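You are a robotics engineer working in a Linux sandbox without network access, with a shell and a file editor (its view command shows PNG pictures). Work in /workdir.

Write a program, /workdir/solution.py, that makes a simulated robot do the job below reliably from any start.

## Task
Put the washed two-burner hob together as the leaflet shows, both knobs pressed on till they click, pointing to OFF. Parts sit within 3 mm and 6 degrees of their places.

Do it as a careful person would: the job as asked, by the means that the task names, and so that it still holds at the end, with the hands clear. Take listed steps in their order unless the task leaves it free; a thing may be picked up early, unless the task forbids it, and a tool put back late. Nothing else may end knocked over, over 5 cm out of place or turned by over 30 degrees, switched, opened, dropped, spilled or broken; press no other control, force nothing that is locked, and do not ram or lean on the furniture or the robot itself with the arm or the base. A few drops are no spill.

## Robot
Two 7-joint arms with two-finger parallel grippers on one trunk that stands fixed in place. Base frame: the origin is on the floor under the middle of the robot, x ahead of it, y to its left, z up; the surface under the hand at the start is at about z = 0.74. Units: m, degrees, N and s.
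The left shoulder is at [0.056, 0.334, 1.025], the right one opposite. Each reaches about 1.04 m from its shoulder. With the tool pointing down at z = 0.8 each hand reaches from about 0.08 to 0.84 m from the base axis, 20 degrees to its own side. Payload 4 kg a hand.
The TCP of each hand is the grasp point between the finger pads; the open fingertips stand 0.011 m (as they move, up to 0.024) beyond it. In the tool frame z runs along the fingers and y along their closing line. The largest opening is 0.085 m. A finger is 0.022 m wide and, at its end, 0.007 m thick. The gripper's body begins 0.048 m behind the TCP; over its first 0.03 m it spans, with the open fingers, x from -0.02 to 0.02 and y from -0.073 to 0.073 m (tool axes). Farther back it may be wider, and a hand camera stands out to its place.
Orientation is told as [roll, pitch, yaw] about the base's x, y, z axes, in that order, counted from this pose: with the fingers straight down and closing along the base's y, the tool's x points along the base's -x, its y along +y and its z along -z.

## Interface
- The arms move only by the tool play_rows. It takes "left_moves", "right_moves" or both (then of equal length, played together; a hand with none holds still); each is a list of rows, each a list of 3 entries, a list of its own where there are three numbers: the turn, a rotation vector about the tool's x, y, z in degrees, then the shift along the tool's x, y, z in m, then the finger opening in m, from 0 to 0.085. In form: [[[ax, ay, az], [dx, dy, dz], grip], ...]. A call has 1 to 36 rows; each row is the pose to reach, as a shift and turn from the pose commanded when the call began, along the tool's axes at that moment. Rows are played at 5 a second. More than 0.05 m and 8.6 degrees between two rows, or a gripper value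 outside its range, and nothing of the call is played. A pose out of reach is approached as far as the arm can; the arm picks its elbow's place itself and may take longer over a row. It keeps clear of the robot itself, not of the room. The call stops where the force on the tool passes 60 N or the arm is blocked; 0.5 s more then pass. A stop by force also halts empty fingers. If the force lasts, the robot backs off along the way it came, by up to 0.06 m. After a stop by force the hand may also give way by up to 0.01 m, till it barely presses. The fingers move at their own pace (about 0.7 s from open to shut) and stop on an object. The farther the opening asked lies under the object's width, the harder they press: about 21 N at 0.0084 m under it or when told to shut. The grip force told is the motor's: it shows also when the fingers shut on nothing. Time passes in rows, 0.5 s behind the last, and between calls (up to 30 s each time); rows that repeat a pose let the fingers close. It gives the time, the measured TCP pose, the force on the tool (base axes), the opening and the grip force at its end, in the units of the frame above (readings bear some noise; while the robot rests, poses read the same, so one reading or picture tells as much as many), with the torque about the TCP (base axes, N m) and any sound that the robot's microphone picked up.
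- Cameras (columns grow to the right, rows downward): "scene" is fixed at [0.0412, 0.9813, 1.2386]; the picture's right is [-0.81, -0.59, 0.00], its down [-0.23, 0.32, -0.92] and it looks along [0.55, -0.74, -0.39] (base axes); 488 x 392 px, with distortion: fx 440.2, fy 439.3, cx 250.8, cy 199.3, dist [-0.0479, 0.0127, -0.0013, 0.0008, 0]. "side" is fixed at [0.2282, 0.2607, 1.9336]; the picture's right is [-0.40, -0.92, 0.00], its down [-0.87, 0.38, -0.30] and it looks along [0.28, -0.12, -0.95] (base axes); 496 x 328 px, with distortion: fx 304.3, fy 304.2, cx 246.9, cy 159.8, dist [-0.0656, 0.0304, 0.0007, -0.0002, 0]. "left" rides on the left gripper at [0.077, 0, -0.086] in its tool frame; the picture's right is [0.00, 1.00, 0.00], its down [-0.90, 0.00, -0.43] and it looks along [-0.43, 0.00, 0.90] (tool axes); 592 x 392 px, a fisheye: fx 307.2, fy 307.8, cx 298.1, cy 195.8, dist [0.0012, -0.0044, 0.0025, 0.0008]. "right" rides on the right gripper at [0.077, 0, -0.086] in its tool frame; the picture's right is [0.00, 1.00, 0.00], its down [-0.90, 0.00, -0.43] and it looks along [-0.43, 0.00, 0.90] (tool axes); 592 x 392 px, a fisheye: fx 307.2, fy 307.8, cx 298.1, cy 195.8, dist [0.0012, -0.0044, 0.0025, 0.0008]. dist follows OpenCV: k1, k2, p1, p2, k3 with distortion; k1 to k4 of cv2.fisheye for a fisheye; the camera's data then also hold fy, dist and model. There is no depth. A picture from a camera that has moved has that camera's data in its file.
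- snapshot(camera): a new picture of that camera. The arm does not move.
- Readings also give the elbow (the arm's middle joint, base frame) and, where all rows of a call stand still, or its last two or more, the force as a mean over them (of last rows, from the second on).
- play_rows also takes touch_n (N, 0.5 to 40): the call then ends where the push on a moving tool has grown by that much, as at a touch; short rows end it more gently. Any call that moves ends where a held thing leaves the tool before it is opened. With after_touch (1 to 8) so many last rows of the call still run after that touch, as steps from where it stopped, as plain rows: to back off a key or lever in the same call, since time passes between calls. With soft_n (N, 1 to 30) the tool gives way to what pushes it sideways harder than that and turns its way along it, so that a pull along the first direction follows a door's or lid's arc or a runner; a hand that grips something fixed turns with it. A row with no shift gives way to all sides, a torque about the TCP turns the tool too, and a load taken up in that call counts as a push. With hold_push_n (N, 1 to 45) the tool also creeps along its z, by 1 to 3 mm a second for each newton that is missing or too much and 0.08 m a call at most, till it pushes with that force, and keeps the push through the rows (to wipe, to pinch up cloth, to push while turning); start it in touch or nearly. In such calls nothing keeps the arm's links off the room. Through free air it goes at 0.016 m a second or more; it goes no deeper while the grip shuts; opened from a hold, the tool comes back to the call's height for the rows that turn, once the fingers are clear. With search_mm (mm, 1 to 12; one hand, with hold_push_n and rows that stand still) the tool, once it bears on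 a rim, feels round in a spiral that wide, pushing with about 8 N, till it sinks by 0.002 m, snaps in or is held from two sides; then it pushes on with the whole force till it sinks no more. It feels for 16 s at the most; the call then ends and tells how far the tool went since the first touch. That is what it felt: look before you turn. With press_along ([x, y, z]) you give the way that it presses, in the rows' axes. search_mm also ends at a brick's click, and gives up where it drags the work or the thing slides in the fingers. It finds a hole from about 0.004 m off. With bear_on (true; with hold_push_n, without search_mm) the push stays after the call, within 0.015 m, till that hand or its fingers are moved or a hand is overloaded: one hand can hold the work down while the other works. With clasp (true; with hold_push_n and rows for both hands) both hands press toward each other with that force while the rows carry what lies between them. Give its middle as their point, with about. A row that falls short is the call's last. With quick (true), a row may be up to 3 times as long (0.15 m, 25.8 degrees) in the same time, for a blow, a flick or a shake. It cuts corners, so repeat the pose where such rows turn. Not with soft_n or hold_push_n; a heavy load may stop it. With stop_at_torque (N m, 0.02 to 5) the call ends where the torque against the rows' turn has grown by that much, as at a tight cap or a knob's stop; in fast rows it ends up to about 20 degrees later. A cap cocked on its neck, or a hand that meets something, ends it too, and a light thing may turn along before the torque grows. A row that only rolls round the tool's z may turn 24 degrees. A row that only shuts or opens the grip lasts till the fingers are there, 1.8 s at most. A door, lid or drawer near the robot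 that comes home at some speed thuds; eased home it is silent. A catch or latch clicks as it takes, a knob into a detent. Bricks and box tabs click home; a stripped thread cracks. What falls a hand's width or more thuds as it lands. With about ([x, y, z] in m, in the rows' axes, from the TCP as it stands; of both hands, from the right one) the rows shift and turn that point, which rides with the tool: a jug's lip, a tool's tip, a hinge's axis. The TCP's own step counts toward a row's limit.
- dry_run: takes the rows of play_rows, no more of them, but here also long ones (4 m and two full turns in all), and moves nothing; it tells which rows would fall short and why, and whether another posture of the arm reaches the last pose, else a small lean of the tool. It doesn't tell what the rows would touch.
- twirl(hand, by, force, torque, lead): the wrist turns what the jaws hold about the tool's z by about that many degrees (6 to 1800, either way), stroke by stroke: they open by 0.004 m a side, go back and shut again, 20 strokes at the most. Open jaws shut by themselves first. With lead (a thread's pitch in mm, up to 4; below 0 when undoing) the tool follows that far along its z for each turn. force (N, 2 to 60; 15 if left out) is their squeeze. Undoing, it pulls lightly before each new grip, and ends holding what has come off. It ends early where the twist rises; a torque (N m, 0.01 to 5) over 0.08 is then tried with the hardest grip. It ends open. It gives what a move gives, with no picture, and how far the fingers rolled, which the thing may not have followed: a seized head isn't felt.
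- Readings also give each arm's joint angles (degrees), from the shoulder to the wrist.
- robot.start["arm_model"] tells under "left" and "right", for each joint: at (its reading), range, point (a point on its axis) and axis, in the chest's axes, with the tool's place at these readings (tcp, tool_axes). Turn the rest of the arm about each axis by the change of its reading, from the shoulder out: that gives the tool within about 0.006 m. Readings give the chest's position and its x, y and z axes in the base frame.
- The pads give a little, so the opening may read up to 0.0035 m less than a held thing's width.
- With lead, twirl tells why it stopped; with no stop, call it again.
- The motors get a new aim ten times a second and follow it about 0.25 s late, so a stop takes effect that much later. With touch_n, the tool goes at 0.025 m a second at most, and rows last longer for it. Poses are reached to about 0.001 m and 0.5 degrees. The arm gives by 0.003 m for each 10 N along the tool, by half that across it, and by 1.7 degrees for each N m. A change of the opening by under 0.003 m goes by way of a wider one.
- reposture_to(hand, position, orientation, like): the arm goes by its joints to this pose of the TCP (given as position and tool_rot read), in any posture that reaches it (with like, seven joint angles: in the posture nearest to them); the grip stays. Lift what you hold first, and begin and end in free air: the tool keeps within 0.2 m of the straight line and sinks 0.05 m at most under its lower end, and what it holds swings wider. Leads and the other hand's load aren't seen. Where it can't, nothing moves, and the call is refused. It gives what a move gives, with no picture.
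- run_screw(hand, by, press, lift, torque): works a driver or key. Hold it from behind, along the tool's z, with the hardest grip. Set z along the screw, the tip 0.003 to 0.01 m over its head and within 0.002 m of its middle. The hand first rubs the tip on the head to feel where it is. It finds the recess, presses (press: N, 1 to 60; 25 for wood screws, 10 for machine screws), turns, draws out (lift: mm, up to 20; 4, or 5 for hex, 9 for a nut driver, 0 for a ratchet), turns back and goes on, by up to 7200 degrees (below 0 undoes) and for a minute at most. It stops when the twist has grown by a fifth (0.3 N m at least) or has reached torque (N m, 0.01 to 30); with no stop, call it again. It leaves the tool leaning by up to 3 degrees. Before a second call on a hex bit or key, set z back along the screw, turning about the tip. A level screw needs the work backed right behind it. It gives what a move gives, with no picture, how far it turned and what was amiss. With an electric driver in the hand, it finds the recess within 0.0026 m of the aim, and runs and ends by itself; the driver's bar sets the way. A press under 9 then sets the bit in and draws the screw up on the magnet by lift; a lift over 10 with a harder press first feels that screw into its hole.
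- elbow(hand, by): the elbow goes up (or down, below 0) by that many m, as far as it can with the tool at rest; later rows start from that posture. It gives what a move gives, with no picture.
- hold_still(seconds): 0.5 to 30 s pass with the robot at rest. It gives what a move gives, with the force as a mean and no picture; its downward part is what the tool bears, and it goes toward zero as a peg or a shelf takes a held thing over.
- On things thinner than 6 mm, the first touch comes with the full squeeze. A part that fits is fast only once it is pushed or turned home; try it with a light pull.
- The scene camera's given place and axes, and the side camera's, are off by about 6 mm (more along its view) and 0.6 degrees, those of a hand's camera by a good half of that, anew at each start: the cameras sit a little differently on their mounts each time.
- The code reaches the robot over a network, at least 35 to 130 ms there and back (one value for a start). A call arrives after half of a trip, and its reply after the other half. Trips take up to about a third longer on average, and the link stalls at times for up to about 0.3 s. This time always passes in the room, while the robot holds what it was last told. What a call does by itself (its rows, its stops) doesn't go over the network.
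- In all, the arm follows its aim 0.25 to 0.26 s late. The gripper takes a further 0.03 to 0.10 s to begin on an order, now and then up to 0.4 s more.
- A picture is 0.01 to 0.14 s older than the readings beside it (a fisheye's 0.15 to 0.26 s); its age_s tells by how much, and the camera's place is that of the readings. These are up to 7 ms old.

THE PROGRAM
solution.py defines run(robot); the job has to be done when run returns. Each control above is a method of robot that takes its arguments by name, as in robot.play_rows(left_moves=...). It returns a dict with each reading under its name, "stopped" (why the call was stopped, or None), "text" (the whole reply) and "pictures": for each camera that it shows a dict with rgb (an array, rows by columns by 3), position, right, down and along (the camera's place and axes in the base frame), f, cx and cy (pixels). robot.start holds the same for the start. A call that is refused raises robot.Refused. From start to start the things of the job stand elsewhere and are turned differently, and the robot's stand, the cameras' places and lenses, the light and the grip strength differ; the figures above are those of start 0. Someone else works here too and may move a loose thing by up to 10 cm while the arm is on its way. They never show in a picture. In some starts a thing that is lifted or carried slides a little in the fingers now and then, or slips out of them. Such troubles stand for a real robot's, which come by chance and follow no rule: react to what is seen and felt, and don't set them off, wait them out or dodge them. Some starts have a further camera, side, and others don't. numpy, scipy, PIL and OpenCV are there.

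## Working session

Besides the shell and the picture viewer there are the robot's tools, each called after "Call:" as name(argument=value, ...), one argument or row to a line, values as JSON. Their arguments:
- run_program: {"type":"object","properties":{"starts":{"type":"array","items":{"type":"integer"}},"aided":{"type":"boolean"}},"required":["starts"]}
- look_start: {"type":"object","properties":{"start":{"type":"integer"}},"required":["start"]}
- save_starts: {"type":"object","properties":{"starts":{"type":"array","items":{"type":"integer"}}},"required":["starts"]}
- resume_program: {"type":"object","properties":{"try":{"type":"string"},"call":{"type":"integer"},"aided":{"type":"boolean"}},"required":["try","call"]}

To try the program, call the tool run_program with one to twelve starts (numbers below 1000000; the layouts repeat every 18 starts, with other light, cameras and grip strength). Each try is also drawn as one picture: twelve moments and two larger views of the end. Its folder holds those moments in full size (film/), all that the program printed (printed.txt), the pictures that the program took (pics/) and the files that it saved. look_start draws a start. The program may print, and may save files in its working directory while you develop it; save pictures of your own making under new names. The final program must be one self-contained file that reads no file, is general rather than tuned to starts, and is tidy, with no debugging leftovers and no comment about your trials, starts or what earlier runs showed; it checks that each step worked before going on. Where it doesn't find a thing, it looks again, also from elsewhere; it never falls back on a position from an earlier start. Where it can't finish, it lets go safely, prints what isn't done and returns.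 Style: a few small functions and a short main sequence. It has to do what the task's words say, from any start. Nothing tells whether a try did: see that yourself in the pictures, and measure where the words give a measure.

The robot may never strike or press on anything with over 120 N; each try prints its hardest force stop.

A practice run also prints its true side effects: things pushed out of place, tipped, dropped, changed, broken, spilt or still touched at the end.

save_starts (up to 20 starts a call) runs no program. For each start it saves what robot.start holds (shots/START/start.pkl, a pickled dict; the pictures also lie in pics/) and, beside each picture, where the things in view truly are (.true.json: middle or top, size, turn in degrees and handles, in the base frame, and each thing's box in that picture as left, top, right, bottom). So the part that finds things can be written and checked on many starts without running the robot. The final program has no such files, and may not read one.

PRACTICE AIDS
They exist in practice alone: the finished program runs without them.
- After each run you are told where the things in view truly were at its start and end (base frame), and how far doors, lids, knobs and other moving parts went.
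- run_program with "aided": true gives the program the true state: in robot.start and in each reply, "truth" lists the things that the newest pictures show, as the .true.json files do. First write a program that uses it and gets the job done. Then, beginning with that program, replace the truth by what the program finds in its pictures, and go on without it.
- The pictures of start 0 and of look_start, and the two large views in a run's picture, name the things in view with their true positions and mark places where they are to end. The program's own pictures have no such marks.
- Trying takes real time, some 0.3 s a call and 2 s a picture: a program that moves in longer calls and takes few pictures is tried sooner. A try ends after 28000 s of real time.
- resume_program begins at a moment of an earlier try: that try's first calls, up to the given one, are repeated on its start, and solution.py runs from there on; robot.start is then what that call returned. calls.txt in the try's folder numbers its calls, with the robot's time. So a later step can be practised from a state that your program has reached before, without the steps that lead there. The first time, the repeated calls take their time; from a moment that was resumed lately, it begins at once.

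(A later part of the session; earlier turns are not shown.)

Call:
run_program(
  starts=[108,109,110,111,112,113,114,115,116,117,118,119],
)

```text
start 108: the program ran to its end; ended at 789 s after 489 calls; force stops 0; side effects: none; picture: runs/037_start108/film.png
truly, at the start (base frame, m): big burner cup middle [0.478, 0.562, 0.758], turned 19.0 degrees; spill dish middle [0.672, 0.563, 0.746], turned 87.0 degrees; big flame crown middle [0.461, -0.004, 0.748], turned -94.0 degrees; big burner disc middle [0.459, 0.408, 0.747], turned -116.0 degrees; pot rest middle [0.893, 0.491, 0.763], turned 169.0 degrees; small burner cup middle [0.446, -0.108, 0.758], turned -61.0 degrees; spill dish middle [0.584, -0.239, 0.746], turned -91.0 degrees; small flame crown middle [0.475, 0.312, 0.748], turned 3.0 degrees; small burner disc middle [0.447, -0.22, 0.747], turned 79.0 degrees; pot rest middle [0.792, -0.311, 0.763], turned 46.0 degrees; control knob middle [0.424, 0.084, 0.751], turned -16.0 degrees; control knob middle [0.485, 0.121, 0.751], turned -79.0 degrees; two-burner hob middle [0.671, 0.123, 0.779], turned -90.0 degrees
truly, at the end (base frame, m): big burner cup middle [0.691, 0.258, 0.794], turned -8.0 degrees; spill dish middle [0.691, 0.257, 0.802], turned 57.0 degrees; big flame crown middle [0.69, 0.257, 0.815], turned -60.0 degrees; big burner disc middle [0.69, 0.257, 0.826], turned -132.0 degrees; pot rest middle [0.692, 0.258, 0.824], turned -180.0 degrees; small burner cup middle [0.691, -0.012, 0.794], turned -61.0 degrees; spill dish middle [0.69, -0.012, 0.802], turned -64.0 degrees; small flame crown middle [0.691, -0.012, 0.815], turned -28.0 degrees; small burner disc middle [0.691, -0.012, 0.826], turned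 95.0 degrees; pot rest middle [0.692, -0.012, 0.824], turned 90.0 degrees; control knob middle [0.557, 0.073, 0.819], turned -90.0 degrees; control knob middle [0.557, 0.173, 0.819], turned -90.0 degrees

start 109: the program ran to its end; ended at 803 s after 468 calls; force stops 0; side effects: none; picture: runs/037_start109/film.png
truly, at the start (base frame, m): big burner cup middle [0.436, 0.263, 0.758], turned 152.0 degrees; spill dish middle [0.615, 0.354, 0.746], turned -69.0 degrees; big flame crown middle [0.463, -0.13, 0.748], turned -110.0 degrees; big burner disc middle [0.464, 0.374, 0.747], turned -11.0 degrees; pot rest middle [0.835, 0.395, 0.763], turned -104.0 degrees; small burner cup middle [0.46, -0.267, 0.758], turned -69.0 degrees; spill dish middle [0.601, -0.417, 0.746], turned -94.0 degrees; small flame crown middle [0.44, 0.171, 0.748], turned -27.0 degrees; small burner disc middle [0.473, -0.345, 0.747], turned 7.0 degrees; pot rest middle [0.838, -0.486, 0.763], turned -16.0 degrees; control knob middle [0.491, 0.059, 0.751], turned 93.0 degrees; control knob middle [0.463, -0.033, 0.751], turned -140.0 degrees; two-burner hob middle [0.671, -0.027, 0.779], turned -90.0 degrees
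truly, at the end (base frame, m): big burner cup middle [0.691, 0.108, 0.794], turned 137.0 degrees; spill dish middle [0.691, 0.107, 0.802], turned -78.0 degrees; big flame crown middle [0.692, 0.108, 0.815], turned -80.0 degrees; big burner disc middle [0.692, 0.108, 0.826], turned -41.0 degrees; pot rest middle [0.691, 0.108, 0.824], turned -90.0 degrees; small burner cup middle [0.691, -0.162, 0.794], turned -70.0 degrees; spill dish middle [0.691, -0.162, 0.802], turned -57.0 degrees; small flame crown middle [0.691, -0.162, 0.815], turned -71.0 degrees; small burner disc middle [0.692, -0.162, 0.826], turned 21.0 degrees; pot rest middle [0.691, -0.162, 0.824], turned 0.0 degrees; control knob middle [0.491, 0.059, 0.751], turned 93.0 degrees; control knob middle [0.463, -0.033, 0.751], turned -140.0 degrees
Stopped: the knob could not be pinned down
Not done: left knob, right knob

start 110: the program ran to its end; ended at 807 s after 551 calls; force stops 0; side effects: none; picture: runs/037_start110/film.png
truly, at the start (base frame, m): big burner cup middle [0.421, 0.312, 0.758], turned -75.0 degrees; spill dish middle [0.56, 0.514, 0.746], turned 72.0 degrees; big flame crown middle [0.399, -0.05, 0.748], turned -82.0 degrees; big burner disc middle [0.381, 0.408, 0.747], turned -59.0 degrees; pot rest middle [0.783, 0.463, 0.763], turned -81.0 degrees; small burner cup middle [0.371, -0.169, 0.758], turned 13.0 degrees; spill dish middle [0.535, -0.326, 0.746], turned -90.0 degrees; small flame crown middle [0.403, 0.165, 0.748], turned -93.0 degrees; small burner disc middle [0.4, -0.267, 0.747], turned -130.0 degrees; pot rest middle [0.745, -0.351, 0.763], turned 47.0 degrees; control knob middle [0.376, 0.039, 0.751], turned 101.0 degrees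; control knob middle [0.436, 0.039, 0.751], turned 30.0 degrees; two-burner hob middle [0.621, 0.073, 0.779], turned -90.0 degrees
truly, at the end (base frame, m): big burner cup middle [0.641, 0.208, 0.794], turned -90.0 degrees; spill dish middle [0.641, 0.208, 0.802], turned 34.0 degrees; big flame crown middle [0.641, 0.208, 0.815], turned -57.0 degrees; big burner disc middle [0.641, 0.208, 0.826], turned -89.0 degrees; pot rest middle [0.64, 0.208, 0.824], turned -90.0 degrees; small burner cup middle [0.641, -0.062, 0.794], turned 16.0 degrees; spill dish middle [0.641, -0.062, 0.802], turned -64.0 degrees; small flame crown middle [0.641, -0.063, 0.815], turned -122.0 degrees; small burner disc middle [0.641, -0.063, 0.826], turned -120.0 degrees; pot rest middle [0.641, -0.063, 0.824], turned 90.0 degrees; control knob middle [0.507, 0.023, 0.819], turned -90.0 degrees; control knob middle [0.507, 0.123, 0.819], turned -91.0 degrees

start 111: the program ran to its end; ended at 751 s after 502 calls; force stops 0; side effects: none; picture: runs/037_start111/film.png
truly, at the start (base frame, m): big burner cup middle [0.464, 0.269, 0.758], turned -167.0 degrees; spill dish middle [0.662, 0.514, 0.746], turned -78.0 degrees; big flame crown middle [0.472, 0.018, 0.748], turned -83.0 degrees; big burner disc middle [0.433, 0.438, 0.747], turned -103.0 degrees; pot rest middle [0.915, 0.52, 0.763], turned -164.0 degrees; small burner cup middle [0.452, -0.094, 0.758], turned 66.0 degrees; spill dish middle [0.589, -0.309, 0.746], turned -89.0 degrees; small flame crown middle [0.455, 0.524, 0.748], turned 114.0 degrees; small burner disc middle [0.454, -0.177, 0.747], turned 100.0 degrees; pot rest middle [0.805, -0.279, 0.763], turned 10.0 degrees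; control knob middle [0.46, 0.096, 0.751], turned 109.0 degrees; control knob middle [0.482, 0.167, 0.751], turned -110.0 degrees; two-burner hob middle [0.671, 0.122, 0.779], turned -90.0 degrees
truly, at the end (base frame, m): big burner cup middle [0.691, 0.257, 0.794], turned -167.0 degrees; spill dish middle [0.691, 0.257, 0.802], turned -101.0 degrees; big flame crown middle [0.691, 0.257, 0.815], turned -53.0 degrees; big burner disc middle [0.691, 0.257, 0.826], turned -119.0 degrees; pot rest middle [0.691, 0.257, 0.824], turned 180.0 degrees; small burner cup middle [0.691, -0.012, 0.794], turned 66.0 degrees; spill dish middle [0.691, -0.012, 0.802], turned -64.0 degrees; small flame crown middle [0.692, -0.013, 0.815], turned 55.0 degrees; small burner disc middle [0.692, -0.012, 0.826], turned 115.0 degrees; pot rest middle [0.691, -0.012, 0.824], turned 0.0 degrees; control knob middle [0.557, 0.072, 0.819], turned -90.0 degrees; control knob middle [0.557, 0.172, 0.819], turned -91.0 degrees

start 112: the program ran to its end; ended at 742 s after 505 calls; force stops 0; side effects: none; picture: runs/037_start112/film.png
truly, at the start (base frame, m): big burner cup middle [0.354, 0.185, 0.758], turned -162.0 degrees; spill dish middle [0.509, 0.355, 0.746], turned -98.0 degrees; big flame crown middle [0.366, -0.171, 0.748], turned -87.0 degrees; big burner disc middle [0.359, 0.369, 0.747], turned -84.0 degrees; pot rest middle [0.729, 0.41, 0.763], turned -129.0 degrees; small burner cup middle [0.343, -0.29, 0.758], turned 1.0 degrees; spill dish middle [0.501, -0.411, 0.746], turned -88.0 degrees; small flame crown middle [0.355, 0.101, 0.748], turned -102.0 degrees; small burner disc middle [0.369, -0.435, 0.747], turned 41.0 degrees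; pot rest middle [0.77, -0.444, 0.763], turned 84.0 degrees; control knob middle [0.347, 0.027, 0.751], turned 50.0 degrees; control knob middle [0.377, -0.036, 0.751], turned -57.0 degrees; two-burner hob middle [0.571, -0.027, 0.779], turned -90.0 degrees; hob leaflet middle [0.84, -0.077, 0.873], turned -90.0 degrees
truly, at the end (base frame, m): big burner cup middle [0.591, 0.108, 0.794], turned -162.0 degrees; spill dish middle [0.591, 0.108, 0.802], turned -116.0 degrees; big flame crown middle [0.592, 0.107, 0.815], turned -56.0 degrees; big burner disc middle [0.592, 0.107, 0.826], turned -114.0 degrees; pot rest middle [0.592, 0.107, 0.824], turned 180.0 degrees; small burner cup middle [0.591, -0.162, 0.794], turned 15.0 degrees; spill dish middle [0.591, -0.163, 0.802], turned -64.0 degrees; small flame crown middle [0.591, -0.162, 0.815], turned -148.0 degrees; small burner disc middle [0.591, -0.162, 0.826], turned 72.0 degrees; pot rest middle [0.59, -0.163, 0.824], turned 90.0 degrees; control knob middle [0.457, 0.023, 0.819], turned -90.0 degrees; control knob middle [0.457, -0.077, 0.819], turned -90.0 degrees

start 113: the program ran to its end; ended at 756 s after 532 calls; force stops 0; side effects: none; picture: runs/037_start113/film.png
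truly, at the start (base frame, m): big burner cup middle [0.406, 0.264, 0.758], turned -92.0 degrees; spill dish middle [0.57, 0.586, 0.746], turned -71.0 degrees; big flame crown middle [0.414, 0.013, 0.748], turned -99.0 degrees; big burner disc middle [0.496, 0.422, 0.747], turned -92.0 degrees; pot rest middle [0.821, 0.501, 0.763], turned -108.0 degrees; small burner cup middle [0.388, -0.128, 0.758], turned -162.0 degrees; spill dish middle [0.521, -0.235, 0.746], turned -90.0 degrees; small flame crown middle [0.38, 0.488, 0.748], turned 123.0 degrees; small burner disc middle [0.392, -0.293, 0.747], turned -67.0 degrees; pot rest middle [0.781, -0.278, 0.763], turned -30.0 degrees; control knob middle [0.42, 0.187, 0.751], turned 26.0 degrees; control knob middle [0.424, 0.089, 0.751], turned -173.0 degrees; two-burner hob middle [0.621, 0.122, 0.779], turned -90.0 degrees
truly, at the end (base frame, m): big burner cup middle [0.641, 0.258, 0.794], turned -93.0 degrees; spill dish middle [0.642, 0.258, 0.802], turned -108.0 degrees; big flame crown middle [0.642, 0.258, 0.815], turned -70.0 degrees; big burner disc middle [0.642, 0.258, 0.826], turned -107.0 degrees; pot rest middle [0.642, 0.258, 0.824], turned -90.0 degrees; small burner cup middle [0.641, -0.012, 0.794], turned -162.0 degrees; spill dish middle [0.64, -0.012, 0.802], turned -64.0 degrees; small flame crown middle [0.642, -0.012, 0.815], turned 63.0 degrees; small burner disc middle [0.642, -0.012, 0.826], turned -36.0 degrees; pot rest middle [0.641, -0.012, 0.824], turned 0.0 degrees; control knob middle [0.507, 0.173, 0.819], turned -90.0 degrees; control knob middle [0.507, 0.073, 0.819], turned -91.0 degrees

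start 114: the program ran to its end; ended at 763 s after 537 calls; force stops 0; side effects: none; picture: runs/037_start114/film.png
truly, at the start (base frame, m): big burner cup middle [0.349, 0.272, 0.758], turned -95.0 degrees; spill dish middle [0.445, 0.492, 0.746], turned 66.0 degrees; big flame crown middle [0.372, -0.036, 0.748], turned 168.0 degrees; big burner disc middle [0.707, 0.385, 0.747], turned 8.0 degrees; pot rest middle [0.663, 0.53, 0.763], turned -13.0 degrees; small burner cup middle [0.361, -0.118, 0.758], turned 85.0 degrees; spill dish middle [0.525, -0.376, 0.746], turned -76.0 degrees; small flame crown middle [0.329, 0.172, 0.748], turned -29.0 degrees; small burner disc middle [0.374, -0.241, 0.747], turned 26.0 degrees; pot rest middle [0.734, -0.373, 0.763], turned 19.0 degrees; control knob middle [0.361, 0.1, 0.751], turned -20.0 degrees; control knob middle [0.377, 0.044, 0.751], turned -94.0 degrees; two-burner hob middle [0.571, 0.072, 0.779], turned -90.0 degrees
truly, at the end (base frame, m): big burner cup middle [0.592, 0.207, 0.794], turned -110.0 degrees; spill dish middle [0.591, 0.208, 0.802], turned 31.0 degrees; big flame crown middle [0.592, 0.207, 0.815], turned -162.0 degrees; big burner disc middle [0.593, 0.208, 0.826], turned -7.0 degrees; pot rest middle [0.591, 0.207, 0.824], turned 0.0 degrees; small burner cup middle [0.591, -0.062, 0.794], turned 70.0 degrees; spill dish middle [0.59, -0.063, 0.802], turned -41.0 degrees; small flame crown middle [0.591, -0.062, 0.815], turned -59.0 degrees; small burner disc middle [0.592, -0.061, 0.826], turned 41.0 degrees; pot rest middle [0.591, -0.063, 0.824], turned 90.0 degrees; control knob middle [0.457, 0.123, 0.819], turned -91.0 degrees; control knob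 middle [0.457, 0.023, 0.819], turned -90.0 degrees

start 115: the program ran to its end; ended at 750 s after 483 calls; force stops 0; side effects: none; picture: runs/037_start115/film.png
truly, at the start (base frame, m): big burner cup middle [0.474, 0.277, 0.758], turned -95.0 degrees; spill dish middle [0.605, 0.464, 0.746], turned -140.0 degrees; big flame crown middle [0.446, -0.093, 0.748], turned -94.0 degrees; big burner disc middle [0.43, 0.439, 0.747], turned -86.0 degrees; pot rest middle [0.917, 0.448, 0.763], turned 62.0 degrees; small burner cup middle [0.445, -0.18, 0.758], turned 162.0 degrees; spill dish middle [0.623, -0.296, 0.746], turned 86.0 degrees; small flame crown middle [0.473, 0.163, 0.748], turned 56.0 degrees; small burner disc middle [0.436, -0.328, 0.747], turned -177.0 degrees; pot rest middle [0.876, -0.29, 0.763], turned 168.0 degrees; control knob middle [0.483, 0.048, 0.751], turned -179.0 degrees; control knob middle [0.42, 0.059, 0.751], turned 14.0 degrees; two-burner hob middle [0.671, 0.072, 0.779], turned -90.0 degrees
truly, at the end (base frame, m): big burner cup middle [0.692, 0.207, 0.794], turned -95.0 degrees; spill dish middle [0.691, 0.207, 0.802], turned -168.0 degrees; big flame crown middle [0.691, 0.207, 0.815], turned -64.0 degrees; big burner disc middle [0.692, 0.208, 0.826], turned -115.0 degrees; pot rest middle [0.692, 0.208, 0.824], turned 0.0 degrees; small burner cup middle [0.691, -0.062, 0.794], turned 162.0 degrees; spill dish middle [0.691, -0.062, 0.802], turned 101.0 degrees; small flame crown middle [0.691, -0.062, 0.815], turned 25.0 degrees; small burner disc middle [0.692, -0.063, 0.826], turned -147.0 degrees; pot rest middle [0.691, -0.062, 0.824], turned 180.0 degrees; control knob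 middle [0.557, 0.022, 0.819], turned -90.0 degrees; control knob middle [0.557, 0.122, 0.819], turned -91.0 degrees

start 116: the program ran to its end; ended at 819 s after 544 calls; force stops 0; side effects: none; picture: runs/037_start116/film.png
truly, at the start (base frame, m): big burner cup middle [0.466, 0.245, 0.758], turned -71.0 degrees; spill dish middle [0.653, 0.417, 0.746], turned -61.0 degrees; big flame crown middle [0.463, -0.141, 0.748], turned -7.0 degrees; big burner disc middle [0.441, 0.384, 0.747], turned -114.0 degrees; pot rest middle [0.888, 0.433, 0.763], turned -78.0 degrees; small burner cup middle [0.475, -0.224, 0.758], turned 67.0 degrees; spill dish middle [0.612, -0.362, 0.746], turned -80.0 degrees; small flame crown middle [0.448, 0.133, 0.748], turned 12.0 degrees; small burner disc middle [0.464, -0.358, 0.747], turned -152.0 degrees; pot rest middle [0.819, -0.366, 0.763], turned 79.0 degrees; control knob middle [0.484, 0.065, 0.751], turned -84.0 degrees; control knob middle [0.45, 0.001, 0.751], turned 26.0 degrees; two-burner hob middle [0.671, 0.023, 0.779], turned -90.0 degrees
truly, at the end (base frame, m): big burner cup middle [0.691, 0.157, 0.794], turned -70.0 degrees; spill dish middle [0.691, 0.156, 0.802], turned -78.0 degrees; big flame crown middle [0.691, 0.158, 0.815], turned 24.0 degrees; big burner disc middle [0.691, 0.157, 0.826], turned -142.0 degrees; pot rest middle [0.691, 0.158, 0.824], turned -90.0 degrees; small burner cup middle [0.691, -0.112, 0.794], turned 67.0 degrees; spill dish middle [0.692, -0.111, 0.802], turned -42.0 degrees; small flame crown middle [0.692, -0.112, 0.815], turned -18.0 degrees; small burner disc middle [0.692, -0.112, 0.826], turned -122.0 degrees; pot rest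 middle [0.691, -0.112, 0.824], turned 90.0 degrees; control knob middle [0.557, 0.073, 0.819], turned -90.0 degrees; control knob middle [0.557, -0.027, 0.819], turned -88.0 degrees

start 117: the program ran to its end; ended at 699 s after 480 calls; force stops 0; side effects: none; picture: runs/037_start117/film.png
truly, at the start (base frame, m): big burner cup middle [0.398, 0.183, 0.758], turned 119.0 degrees; spill dish middle [0.538, 0.405, 0.746], turned 2.0 degrees; big flame crown middle [0.401, -0.14, 0.748], turned 144.0 degrees; big burner disc middle [0.406, 0.282, 0.747], turned -92.0 degrees; pot rest middle [0.81, 0.413, 0.763], turned 55.0 degrees; small burner cup middle [0.413, -0.252, 0.758], turned 130.0 degrees; spill dish middle [0.549, -0.38, 0.746], turned -89.0 degrees; small flame crown middle [0.418, 0.092, 0.748], turned -94.0 degrees; small burner disc middle [0.419, -0.342, 0.747], turned -122.0 degrees; pot rest middle [0.739, -0.492, 0.763], turned -175.0 degrees; control knob middle [0.435, 0.009, 0.751], turned -18.0 degrees; control knob middle [0.424, -0.06, 0.751], turned 159.0 degrees; two-burner hob middle [0.621, -0.027, 0.779], turned -90.0 degrees
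truly, at the end (base frame, m): big burner cup middle [0.641, 0.107, 0.794], turned 119.0 degrees; spill dish middle [0.641, 0.107, 0.802], turned -34.0 degrees; big flame crown middle [0.642, 0.108, 0.815], turned 174.0 degrees; big burner disc middle [0.643, 0.108, 0.826], turned -106.0 degrees; pot rest middle [0.641, 0.108, 0.824], turned 0.0 degrees; small burner cup middle [0.641, -0.163, 0.794], turned 130.0 degrees; spill dish middle [0.641, -0.163, 0.802], turned -64.0 degrees; small flame crown middle [0.642, -0.163, 0.815], turned -123.0 degrees; small burner disc middle [0.641, -0.163, 0.826], turned -107.0 degrees; pot rest middle [0.641, -0.161, 0.824], turned -180.0 degrees; control knob middle [0.507, 0.023, 0.819], turned -88.0 degrees; control knob middle [0.507, -0.077, 0.819], turned -89.0 degrees

start 118: the program ran to its end; ended at 787 s after 514 calls; force stops 0; side effects: none; picture: runs/037_start118/film.png
truly, at the start (base frame, m): big burner cup middle [0.458, 0.257, 0.758], turned 67.0 degrees; spill dish middle [0.609, 0.408, 0.746], turned -94.0 degrees; big flame crown middle [0.458, -0.083, 0.748], turned -72.0 degrees; big burner disc middle [0.453, 0.389, 0.747], turned -65.0 degrees; pot rest middle [0.817, 0.45, 0.763], turned 112.0 degrees; small burner cup middle [0.472, -0.192, 0.758], turned 164.0 degrees; spill dish middle [0.592, -0.345, 0.746], turned -80.0 degrees; small flame crown middle [0.467, 0.163, 0.748], turned -20.0 degrees; small burner disc middle [0.429, -0.298, 0.747], turned -108.0 degrees; pot rest middle [0.801, -0.403, 0.763], turned -146.0 degrees; control knob middle [0.455, 0.076, 0.751], turned -74.0 degrees; control knob middle [0.429, 0.009, 0.751], turned 42.0 degrees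; two-burner hob middle [0.671, 0.023, 0.779], turned -90.0 degrees
truly, at the end (base frame, m): big burner cup middle [0.691, 0.157, 0.794], turned 67.0 degrees; spill dish middle [0.691, 0.157, 0.802], turned -123.0 degrees; big flame crown middle [0.692, 0.157, 0.815], turned -43.0 degrees; big burner disc middle [0.692, 0.158, 0.826], turned -95.0 degrees; pot rest middle [0.69, 0.157, 0.824], turned 90.0 degrees; small burner cup middle [0.691, -0.112, 0.794], turned 163.0 degrees; spill dish middle [0.692, -0.112, 0.802], turned -57.0 degrees; small flame crown middle [0.691, -0.112, 0.815], turned -55.0 degrees; small burner disc middle [0.692, -0.112, 0.826], turned -92.0 degrees; pot rest middle [0.692, -0.113, 0.824], turned -90.0 degrees; control knob middle [0.557, 0.073, 0.819], turned -89.0 degrees; control knob middle [0.557, -0.027, 0.819], turned -90.0 degrees

start 119: the program ran to its end; ended at 748 s after 502 calls; force stops 0; side effects: none; picture: runs/037_start119/film.png
truly, at the start (base frame, m): big burner cup middle [0.317, 0.222, 0.758], turned -108.0 degrees; spill dish middle [0.444, 0.388, 0.746], turned -87.0 degrees; big flame crown middle [0.309, -0.105, 0.748], turned 50.0 degrees; big burner disc middle [0.306, 0.327, 0.747], turned 143.0 degrees; pot rest middle [0.689, 0.465, 0.763], turned 18.0 degrees; small burner cup middle [0.323, -0.203, 0.758], turned -131.0 degrees; spill dish middle [0.529, -0.355, 0.746], turned -89.0 degrees; small flame crown middle [0.314, 0.126, 0.748], turned -78.0 degrees; small burner disc middle [0.336, -0.324, 0.747], turned 31.0 degrees; pot rest middle [0.734, -0.366, 0.763], turned 47.0 degrees; control knob middle [0.318, 0.041, 0.751], turned -77.0 degrees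; control knob middle [0.315, -0.024, 0.751], turned -78.0 degrees; two-burner hob middle [0.521, 0.023, 0.779], turned -90.0 degrees
truly, at the end (base frame, m): big burner cup middle [0.541, 0.157, 0.794], turned -108.0 degrees; spill dish middle [0.541, 0.158, 0.802], turned -117.0 degrees; big flame crown middle [0.541, 0.158, 0.815], turned 94.0 degrees; big burner disc middle [0.541, 0.157, 0.826], turned 129.0 degrees; pot rest middle [0.541, 0.158, 0.824], turned 0.0 degrees; small burner cup middle [0.542, -0.112, 0.794], turned -131.0 degrees; spill dish middle [0.54, -0.113, 0.802], turned -64.0 degrees; small flame crown middle [0.541, -0.112, 0.815], turned -108.0 degrees; small burner disc middle [0.541, -0.112, 0.826], turned 62.0 degrees; pot rest middle [0.54, -0.113, 0.824], turned 90.0 degrees; control knob middle [0.407, 0.073, 0.819], turned -90.0 degrees; control knob middle [0.407, -0.027, 0.819], turned -90.0 degrees
```

```bash
cd /workdir; ls; ls runs | tail -20; cat runs/037_start109/calls.txt | tail -80; cat runs/037_start109/printed.txt; ls runs/037_start109/pics | tail -40
```

```text
G.pkl
build.sh
cal.pkl
cam.py
collect_main.py
dev.py
e1.py
e2.py
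e3.py
e4.py
e5.py
e6.py
e7.py
e8.py
ed.py
exp1.py
exp2.py
exp3.py
exp4.py
fits.pkl
flip.py
inject.py
knobs.pkl
lib0.py
lib1.py
mont.py
notes.txt
ov.py
ov2.py
pics
raw.py
runs
shots
solution.py
solution_good_019.py
solution_good_029.py
src
src_v1
src_v2
src_v3
src_v4
src_v5
src_v6
src_v7
start0
summ.py
summ2.py
summ3.py
swing.py
t1.py
t10.py
t11.py
t12.py
t13.py
t14.py
t15.py
t16.py
t17.py
t18.py
t19.py
t2.py
t20.py
t21.py
t22.py
t23.py
t24.py
t25.py
t26.py
t27.py
t28.py
t29.py
t3.py
t30.py
t31.py
t32.py
t33.py
t34.py
t35.py
t35.txt
t36.py
t37.py
t38.py
t4.py
t5.py
t6.py
t7.py
t8.py
t9.py
v
034_start4
035_start1
035_start12
035_start2
035_start3
035_start5
035_start6
036_start4
037_start108
037_start109
037_start110
037_start111
037_start112
037_start113
037_start114
037_start115
037_start116
037_start117
037_start118
037_start119
389 633.1 s hold_still
390 633.2 s snapshot
391 636.6 s play_rows
392 638.0 s play_rows
393 639.7 s play_rows
394 640.8 s hold_still
395 640.9 s snapshot
396 642.7 s play_rows
397 643.7 s play_rows
398 645.5 s play_rows
399 647.7 s play_rows
400 649.3 s play_rows
401 652.5 s play_rows
402 653.3 s play_rows
403 654.5 s hold_still
404 654.6 s snapshot
405 656.0 s play_rows
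406 657.1 s hold_still
407 657.2 s snapshot
408 658.4 s play_rows
409 659.4 s play_rows
410 660.4 s play_rows
411 662.7 s play_rows
412 663.5 s play_rows
413 664.5 s play_rows
414 665.8 s play_rows
415 666.6 s play_rows
416 667.6 s play_rows
417 668.7 s hold_still
418 668.8 s snapshot
419 670.5 s play_rows
420 676.2 s reposture_to
421 680.4 s play_rows
422 682.2 s play_rows
423 683.4 s hold_still
424 683.5 s snapshot
425 686.5 s play_rows
426 691.0 s reposture_to
427 694.6 s play_rows
428 695.6 s play_rows
429 696.7 s hold_still
430 696.9 s snapshot
431 701.0 s play_rows
432 706.4 s reposture_to
433 710.5 s play_rows
434 711.6 s play_rows
435 712.7 s hold_still
436 712.8 s snapshot
437 716.8 s play_rows
438 721.2 s reposture_to
439 725.6 s play_rows
440 727.4 s play_rows
441 728.5 s hold_still
442 728.6 s snapshot
443 734.8 s play_rows
444 740.0 s reposture_to
445 744.2 s play_rows
446 745.3 s play_rows
447 746.4 s hold_still
448 746.5 s snapshot
449 751.4 s play_rows
450 755.9 s reposture_to
451 759.5 s play_rows
452 760.5 s play_rows
453 761.6 s hold_still
454 761.9 s snapshot
455 766.8 s play_rows
456 772.1 s reposture_to
457 776.3 s play_rows
458 777.3 s play_rows
459 778.4 s hold_still
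460 778.5 s snapshot
461 782.3 s play_rows
462 786.8 s reposture_to
463 790.5 s play_rows
464 792.3 s play_rows
465 793.5 s hold_still
466 793.6 s snapshot
467 797.2 s play_rows
468 802.5 s reposture_to
Stopped: the knob could not be pinned down
Not done: left knob, right knob
381_left.json
381_left.png
394_left.json
394_left.png
400_left.json
400_left.png
405_left.json
405_left.png
413_left.json
413_left.png
416_left.json
416_left.png
427_left.json
427_left.png
433_right.json
433_right.png
439_right.json
439_right.png
448_right.json
448_right.png
451_right.json
451_right.png
462_right.json
462_right.png
469_left.json
469_left.png
475_right.json
475_right.png
482_left.json
482_left.png
488_right.json
488_right.png
494_left.json
494_left.png
501_right.json
501_right.png
507_left.json
507_left.png
514_right.json
514_right.png
```

```bash
cd /workdir; cat src/f_job.py
```

```text
# ---- The job ----

def refit(views, part, shift=0.002, tilt=3, starts=(5, 2, 0)):
    """Measure a part anew, starting from where it is thought to be."""
    spread = [shift] * 3 + [tilt, tilt, 5 if len(part.kind.spokes) else 0.01]
    found = best_seen(measure(views, part.kind, part.p, part.R, spread, SPANS[start:]) for start in starts)
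    LOG[-1].update(part=(found.kind.name, found.p, found.R), guess=(part.p, part.R))  # DEBUG
    return found


def look_closely(arm, part):
    """The parts that lie round about the place where one was seen. A crown or a disc may prove to be upside down."""
    view, again = arm.look(), []
    if part.p[2] > arm.hob.table + 0.004 or slant(part.R) > 2:
        again = [refit([view], part, 0.006, 4)]
    if part.kind.family in ('crown', 'disc'):
        again.append(find_tipped(view, part.kind, at_height(part.p, part.bottom), 0.01, [180]))
    again = [part if part.tipped else found for found in again if found and is_real(view, found)][-1:]
    return again + [other for other in on_table(arm.hob, view, part.p, 0.15)
                    if all(gap(other.p, found.p) > 0.03 for found in again)]


def measure_load(arm):
    """See how the held part lies in the fingers now."""
    view, guess = arm.look(), arm.load()
    if not arm.holds():
        raise Trouble(f'the {guess.kind.name} slipped out of the fingers')
    part = refit([view], guess)
    if part.share < 0.6:
        note('in hand poor', part.share)  # DEBUG
        pivot = arm.p + fingertip(arm.width) * arm.R[:, 2]
        planes = [(pivot + T @ (guess.p - pivot) - sag * UP, T @ guess.R) for T in tilts(7, 3) for sag in (0, 0.006)]
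        part = best_seen([part, find_askew(view, guess.kind, planes, 0.015)])
    note('in hand', (part.p - guess.p) @ arm.R * 1000, Rotation.from_matrix(arm.R.T @ part.R @ guess.R.T @ arm.R).as_rotvec(degrees=True), part.share, 'w', arm.width * 1000)  # DEBUG
    if part.share < 0.5 or slant(guess.R.T @ part.R) > 12:
        raise Trouble(f'the {guess.kind.name} hangs askew in the fingers')
    arm.take(part)


def descend(part, grasp):
    """Bring the open fingers down round a part, having seen that it is still there. Gives the part as seen."""
    arm, handling = grasp.arm, HANDLING[part.kind.family]
    rise = (part.kind.height - handling.height + handling.depth + 0.012) * UP
    arm.grip = grasp.opening
    arm.move(grasp.p + rise + 0.02 * UP, grasp.R, step=0.025)
    arm.move(grasp.p + rise, step=0.005, touch_n=4)
    seen = refit([arm.look()], part, 0.002, 0.1 if slant(part.R) < 1 else 2)
    note('near', (seen.p - part.p) * 1000, seen.share)  # DEBUG
    if seen.share < 0.5 or gap(seen.p, part.p) > 0.005:
        raise Trouble(f'the {part.kind.name} is no longer where it was')
    seen.p[2] = part.p[2]
    goal = grasp.p + seen.p - part.p
    stopped = arm.glide(arm.aim_p + goal + 0.004 * UP - arm.p, step=0.004, touch_n=4)
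    stopped = stopped or arm.glide(arm.aim_p + goal - arm.p, step=0.002, touch_n=4)
    note('down', bool(stopped), (arm.p - goal) * 1000, 'lean', slant(-grasp.R), 'twist', arm.wrist_turn(grasp.p, grasp.R), 'cost', grasp.cost)  # DEBUG
    if arm.p[2] - goal[2] > 0.003:
        raise Trouble(f'the fingers met something on the way down to the {part.kind.name}')
    return seen


def feel_along_rim(arm, opening):
    """A dish is held well only where the pads lie flat on its rim, and so close furthest: feel for such a spot."""
    dish, p, R = arm.load(), arm.aim_p, arm.aim_R
    for angle in (6, -6, -12, 12, 3, -3, -9, 9):
        note('rim', arm.width * 1000)  # DEBUG
        if arm.width < grip_width(dish.kind):
            return
        arm.set_grip(opening)
        spin = turn(dish.R[:, 2], angle)
        arm.move(dish.p + spin @ (p - dish.p), spin @ R, step=0.005)
        arm.set_grip(0)


def pick(part, grasp):
    """Grip a part, see that the grip holds, and lift it clear."""
    arm, family = grasp.arm, part.kind.family
    seen = descend(part, grasp)
    arm.set_grip(0)
    arm.take(seen)
    arm.held.p[1] = ((part.p - grasp.p) @ grasp.R)[1]
    note('grip', arm.width * 1000, arm.reply[arm.name + '_finger_force'])  # DEBUG
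    widths = [grip_width(part.kind)] + [part.kind.height, 2.4 * part.kind.radius] * int(part.tipped)
    if not min(widths) - 0.004 < arm.width < max(widths) + 0.004:
        arm.set_grip(grasp.opening)
        raise Trouble(f'the fingers did not get hold of the {part.kind.name}')
    if family == 'dish':
        feel_along_rim(arm, grasp.opening)
        arm.move(arm.aim_p + 0.04 * UP, step=0.01)
        measure_load(arm)
    arm.move(at_height(arm.aim_p, grasp.p[2] + arm.hob.p[2] + CLEAR - part.bottom), step=0.02)


def insert(arm, seat, final):
    """Lower the held part into its seat, feeling for the way in if it meets a rim. Tells whether it went home."""
    handling, target = HANDLING[seat.kind.family], arm.hob.point(seat.p)

    def miss():
        return arm.load().p - target

    def lower():
        arm.glide(arm.aim_p + ((handling.release or -0.006) - miss()[2]) * UP, step=0.002, touch_n=8)
        note('seat', bool(arm.reply['stopped']), miss() * 1000, arm.force)  # DEBUG
        for _ in range(3):
            if handling.release and np.hypot(*miss()[:2]) > 0.0005:
                arm.glide(arm.aim_p - miss() * [1, 1, 0], touch_n=4)
        if handling.release: note('centred', miss() * 1000)  # DEBUG
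        return not arm.holds() or (arm.clicked if seat.clicks else miss()[2] < handling.release + 0.003)

    arm.move(*arm.carrying(target + (handling.entry + 0.012) * UP, final), step=0.015)
    measure_load(arm)
    arm.move(*arm.carrying(target + (handling.entry + 0.009) * UP, final), step=0.002)
    for rise in (0.006, 0.003):
        arm.move(arm.aim_p - miss() + (handling.entry + rise) * UP, step=0.002)
    note('above', miss() * 1000)  # DEBUG
    if lower():
        return True
    arm.play([(arm.aim_p, arm.aim_R)] * 5, hold_push_n=10, search_mm=3, press_along=(-UP @ arm.aim_R).tolist())
    note('push', miss() * 1000, arm.force, arm.reply['stopped'])  # DEBUG
    return not arm.holds() or lower()


def withdraw(arm):
    """Open the fingers a little, take them straight up, and open them wide."""
    if arm.grip == 0:
        arm.set_grip(arm.width + 0.012)
    arm.glide(arm.aim_p + 0.012 * UP, step=0.006)
    arm.glide(at_height(arm.aim_p, max(arm.aim_p[2], arm.hob.p[2] + CLEAR + 0.025)))
    if slant(-arm.aim_R) > 60:
        arm.glide(arm.aim_p + 0.02 * UP, tool_axes(yaw_and_lean(arm.aim_R)[0]))
    arm.set_grip(OPEN)


class Bench:
    """The two arms, the parts that lie about, and the seats that are filled."""

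    def __init__(self, robot):
        self.arms = [Arm(robot, 'left'), Arm(robot, 'right')]
        self.loose, self.filled, self.failed = [], {}, []

    def use(self, arm):
        for other in self.arms:
            if other is not arm and not other.parked:
                other.park()

    def go(self, arm, p, R):
        """Travel above everything on the hob, and round the front of the leaflet."""
        self.use(arm)
        height, step = max(p[2], min(arm.aim_p[2], 0.95)), 0.025 if arm.holds() else 0.04
        start, end = arm.hob.local(arm.aim_p), arm.hob.local(p)
        if abs(start[1] - end[1]) > 0.1:
            for (x, y, _), axes in ((start, arm.aim_R), (end, R)):
                if x > 0.06:
                    arm.travel(at_height(arm.hob.point([0.03, y, 0]), height), axes, height, step=step)
        arm.travel(p, R, height, step=step)

    def reach(self, arm, p, R):
        """Take an empty hand to a pose, if need be by way of the arm's usual posture. Tells whether it got there."""
        for again in (False, True):
            if again:
                arm.park()
            with suppress(Trouble):
                self.go(arm, p, R)
                return True
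            note('reach failed', arm.name, p, arm.p)  # DEBUG

    def view_of(self, arm, target, twist, lean, distance):
        self.reach(arm, *arm.viewpoint(target, twist, lean, distance))
        return arm.look()

    def pictures_from(self, arm, poses, height):
        """One picture from each pose, or from as near to it as the arm gets."""
        self.use(arm)
        for p, R in poses:
            with suppress(Trouble):
                arm.travel(p, R, height)
            yield arm.picture()

    def survey(self, arm, shift):
        """Pictures of the arm's half of the table."""
        poses = [(np.array([x - shift, arm.side * (y + shift), 1.05]), tool_axes(arm.side * 20, 0, lean))
                 for x, y, lean in ((0.42, 0.45, 0), (0.68, 0.45, -12), (0.68, 0.15, -12), (0.42, 0.13, 0))]
        return list(self.pictures_from(arm, poses, 1.0))

    def calibrate(self, arm, shots, hob):
        """Look at a well from four sides to learn how the camera sits and where the hob is. Tells whether it worked."""
        poses = [arm.viewpoint(hob.point(WELL * arm.side), twist, lean, 0.2)
                 for twist, lean in ((10, 15), (90, 25), (180, 5), (270, 15))]
        arm.mount, arm.hob, share = fit_mount([*shots, *self.pictures_from(arm, poses, hob.p[2] + CLEAR + 0.02)], hob)
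        note('cal', arm.name, arm.mount * ([1000] * 3 + [1] * 3), arm.hob.p * 1000, arm.hob.yaw, arm.hob.big_side, share)  # DEBUG
        return share > 0.6

    def get_bearings(self):
        """Look over the table, find the hob, calibrate both hand cameras on its wells, and list the parts."""
        for arm in self.arms:
            arm.park()
        for shift in (0.0, 0.08):
            shots = {arm: self.survey(arm, shift) for arm in self.arms}
            hob = find_hob([View(shot, np.zeros(6)) for arm in self.arms for shot in shots[arm]])
            if hob and all(self.calibrate(arm, shots[arm], hob) for arm in self.arms[::-1]):
                break
        else:
            raise Trouble('the hob was not found')
        self.loose = distinct([part for arm in self.arms for shot in shots[arm]
                               for part in on_table(arm.hob, View(shot, arm.mount), shot['tcp'] + [0.03, 0, 0], 0.3)])
        note('seen', len(self.loose), sorted((round(float(part.share), 2), part.kind.name) for part in self.loose)[:3])  # DEBUG

    def listed(self, kind):
        return [part for part in self.loose if part.kind is kind]

    def remember(self, seen):
        self.loose = seen + [old for old in self.loose if all(gap(old.p, new.p) > 0.03 for new in seen)]

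    def astray(self, hob, view, kind, centre, reach):
        """The parts of a kind that a picture shows on the hob or aslant, other than on a filled seat."""
        taken = [hob.point(seat.p) for seat in self.filled.values() if seat.kind.family == kind.family]

        def free(p):
            return all(gap(p, other) > 0.04 for other in taken)

        levels = np.arange(-0.03, 0.045, 0.012) if hob.covers(centre) else np.arange(-HOB_HEIGHT, -0.03, 0.012)
        planes = [(at_height(centre, hob.p[2] + z), T) for z in levels for T in tilts(10, 2)]
        yield from find_parts(view, [kind], at_height(centre, hob.p[2]), 2 * reach, lambda p: free(p) and hob.covers(p))
        yield from filter(None, [find_askew(view, kind, planes, reach, free)])

    def suspects(self, hob, view, kind, centre):
        """What may be a part of this kind that has fallen: on the hob, aslant, or tipped over."""
        yield from self.astray(hob, view, kind, centre, 0.1)
        known = [hob.point(p) for p in (WELL, -WELL, *(seat.p for seat in self.filled.values()))]
        known += [part.p for part in self.loose]
        for slants, level in product(SLANTS if len(kind.profile) else [], (-HOB_HEIGHT, -WELL_DEPTH, 0)):
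            yield find_tipped(view, kind, at_height(centre, hob.p[2] + level), 0.15, slants,
                              lambda p: hob.bears(p, level) and all(gap(p, other) > 0.018 for other in known))

    def bears_out(self, arm, view, part):
        """Look at a suspect from two more sides, and list it if it fits all the pictures."""
        views = [view]
        for twist in (110, 250):
            views.append(self.view_of(arm, part.p, twist, 5, 0.25))
            note('suspect', part.p, slant(part.R), part.share, true_places(part.kind))  # DEBUG
            part = refit(views, part, 0.006, 10, starts=(2, 0))
            note('  again', part.p, slant(part.R), part.share, is_real(view, part))  # DEBUG
            if not is_real(view, part):
                return False
        self.remember([part])
        return True

    def search(self, kind, last_seen, everywhere):
        """Look for a part that is not on the list, from further off and from two sides. Tells whether it was found."""
        hob, known = self.arms[0].hob, len(self.listed(kind))
        spots = sorted((hob.point([x, side * y, 0]) for x, y in SEARCH_SPOTS * everywhere for side in (1, -1)),
                       key=lambda spot: gap(spot, last_seen))
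        for twist, spot in [*product((20, 200), [last_seen]), *product((20, 200), spots)]:
            arm = self.arms[int(hob.local(spot)[1] < 0)]
            spot = at_height(spot, hob.p[2] if hob.covers(spot) else hob.table)
            view = self.view_of(arm, spot, twist, 5, 0.3)
            self.remember(on_table(arm.hob, view, spot, 0.22))
            note('search', spot, twist, [q.p for q in self.loose if q.kind is kind], true_places(kind))  # DEBUG
            suspects = filter(None, self.suspects(arm.hob, view, kind, spot))
            if len(self.listed(kind)) > known or any(self.bears_out(arm, view, part) for part in suspects):
                return True

    def approach(self, seat):
        """Bring a hand over a part for this seat and see how it lies. Gives the part and the grasp."""
        looked, last_seen = None, self.arms[0].hob.point(seat.p)
        for _ in range(8):
            if not self.listed(seat.kind) and not self.search(seat.kind, last_seen, True):
                raise Trouble(f'no {seat.kind.name} was found')
            part = max(self.listed(seat.kind), key=lambda part: seat.side * part.p[1])
            self.loose.remove(part)
            grasp = plan_grasp(self.arms, part, seat, self.loose, self.failed)
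            if not grasp:
                raise Trouble(f'the {seat.kind.name} is out of reach')
            arm, last_seen = grasp.arm, part.p
            above = grasp.p + (arm.hob.p[2] + CLEAR - part.bottom) * UP
            fresh = looked is arm and np.linalg.norm(above - arm.p) < 0.02
            reached = self.reach(arm, above, grasp.R)
            if fresh and reached:
                return part, grasp
            seen, looked = look_closely(arm, part), arm
            note('look', arm.name, part.p, [(q.kind.name, round(float(q.share), 2), round(gap(q.p, part.p) * 1000), round(slant(q.R))) for q in seen])  # DEBUG
            self.remember(seen)
            lost = not any(found.kind is seat.kind and gap(found.p, part.p) < 0.11 for found in seen)
            if lost or not reached:
                self.failed.append(grasp)
            if lost:
                self.search(seat.kind, last_seen, False)
                looked = None
        raise Trouble(f'the {seat.kind.name} could not be pinned down')

    def place(self, grasp, seat):
        """Carry the held part to its seat and put it in."""
        arm = grasp.arm
        above = at_height(arm.hob.point(seat.p), arm.hob.p[2] + CLEAR)
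        for _ in range(3):
            self.go(arm, *arm.carrying(above, grasp.final))
            measure_load(arm)
            if insert(arm, seat, grasp.final):
                return
        raise Trouble(f'the {seat.kind.name} does not go in')

    def stand_up(self, grasp):
        """Swing the hand over so that a tipped part comes upright, and lower that onto the hob's corner."""
        arm = grasp.arm
        p, R = arm.carrying(grasp.target + (CLEAR + 0.02) * UP, grasp.final)
        high, yaw = p + 0.08 * UP, yaw_and_lean(R)[0]
        self.go(arm, high, tool_axes(yaw))
        if not arm.reposture(high, yaw, SWING_JOINTS):
            arm.park()
            self.go(arm, high, tool_axes(yaw))
            arm.reposture(high, yaw, SWING_JOINTS)
        arm.move(p, step=0.025)
        arm.move(p, R)
        note('swung', slant(grasp.final), slant(-arm.R), arm.reply[arm.name + '_joint angles'])  # DEBUG
        arm.glide(arm.aim_p + (grasp.target[2] - 0.008 - arm.load().bottom) * UP, step=0.003, touch_n=4)
        note('stood', bool(arm.reply['stopped']), (arm.load().bottom - grasp.target[2]) * 1000, arm.force)  # DEBUG

    def put_back(self, grasp):
        """Set down what is still in the fingers where it was taken from, high enough for a part that dangles."""
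        arm = grasp.arm
        with suppress(Trouble):
            if gap(arm.p, grasp.p) > 0.03:
                self.go(arm, at_height(grasp.p, arm.hob.p[2] + CLEAR + 2 * arm.held.kind.radius), grasp.R)
                arm.move(grasp.p + arm.held.kind.radius * 2 * UP)
        if arm.holds():
            arm.glide(at_height(arm.aim_p, grasp.p[2] - 0.003), step=0.005, touch_n=6)

    def is_seated(self, arm, seat):
        """Look at a seat, from more sides if in doubt. A part that lies there amiss goes back on the list."""
        guess, views = Part(seat.kind, arm.hob.point(seat.p), arm.hob.R @ turn(UP, seat.turns[0]), 0), []
        for twist in (None, 20, 200):
            views.append(self.view_of(arm, guess.p, twist, 10, 0.2) if twist else arm.look())
            part = refit(views, guess, tilt=0.1 if seat.kind.family == 'disc' else 3)
            note('check', (part.p - guess.p) * 1000, Rotation.from_matrix(part.R @ guess.R.T).as_rotvec(degrees=True), part.share, true_places(seat.kind, guess.p))  # DEBUG
            if is_real(views[-1], part) and seat.holds(arm.hob, part):
                return True
        self.filled.pop(seat.step, None)
        amiss = [refit(views, rough, 0.004) for rough in self.astray(arm.hob, views[-1], seat.kind, guess.p, 0.04)]
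        self.remember(distinct([found for found in (part, *amiss) if is_real(views[-1], found)]))
        return False

    def fill(self, seat):
        """Get a part onto a seat, and try again when something goes wrong."""
        TAG[0] = seat.name; note('=====', TAG[0])  # DEBUG
        for _ in range(8):
            part, grasp = self.approach(seat)
            arm, known = grasp.arm, len(self.loose)
            arm.clicked = False
            try:
                pick(part, grasp)
                if part.tipped:
                    self.stand_up(grasp)
                else:
                    self.place(grasp, seat)
            except (Trouble, arm.robot.Refused):
                note('TROUBLE', __import__('sys').exc_info()[1], arm.p)  # DEBUG
                self.failed.append(grasp)
                if arm.holds():
                    self.put_back(grasp)
            last_seen = arm.load().p if arm.grip == 0 else part.p
            withdraw(arm)
            arrived = gap(last_seen, arm.hob.point(seat.p)) < 0.05
            if arrived and self.is_seated(arm, seat) and (arm.clicked or not seat.clicks):
                self.filled[seat.step] = seat
                return
            if len(self.loose) == known:
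                self.search(seat.kind, last_seen, False)
        raise Trouble(f'the {seat.name} could not be seated')

    def inspect(self):
        """Look at the topmost parts once more; a seat whose part has shifted counts as open again."""
        for seat in sorted(self.filled.values(), key=lambda seat: seat.side):
            if seat.kind.family in ('disc', 'rest', 'knob'):
                TAG[0] = 'inspect ' + seat.name; note('=====', TAG[0])  # DEBUG
                arm = self.arms[seat.side < 0]
                self.reach(arm, *arm.viewpoint(arm.hob.point(seat.p), 110, 10, 0.22))
                self.is_seated(arm, seat)

    def to_do(self):
        return [step for step in STEPS if step not in self.filled]

    def stand_back(self):
        """Set down whatever is held right where the hand is, and take both hands away."""
        for arm in self.arms:
            try:
                if arm.holds():
                    arm.glide(at_height(arm.aim_p, arm.hob.table), step=0.005, touch_n=6)
                    withdraw(arm)
                if not arm.parked:
                    arm.park()
            except arm.robot.Refused as refusal:
                print(f'The {arm.name} arm stays where it is: {refusal}')


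def true_places(kind, near=None):  # DEBUG
    return [(t['centre'][:2], t['foot_top_z'], t['yaw'], t['tilt']) for t in TRUTH[0] or [] if all(w in t['name'] for w in kind.name.split()) and (near is None or gap(np.array(t['centre']), near) < 0.05)]  # DEBUG


def run(robot):
    bench = Bench(robot)
    try:
        bench.get_bearings()
        for _ in range(3):
            for step in bench.to_do():
                bench.fill(Seat(bench.arms[0].hob, *step))
            bench.inspect()
            if not bench.to_do():
                break
    except (Trouble, robot.Refused) as trouble:
        print('Stopped:', trouble)
    finally:  # DEBUG
        pickle.dump(LOG, open('log.pkl', 'wb')); pickle.dump(ERR, open('err.pkl', 'wb'))  # DEBUG
    bench.stand_back()
    if bench.to_do():
        print('Not done:', ', '.join(f'{side} {family}' for family, side in bench.to_do()))
```

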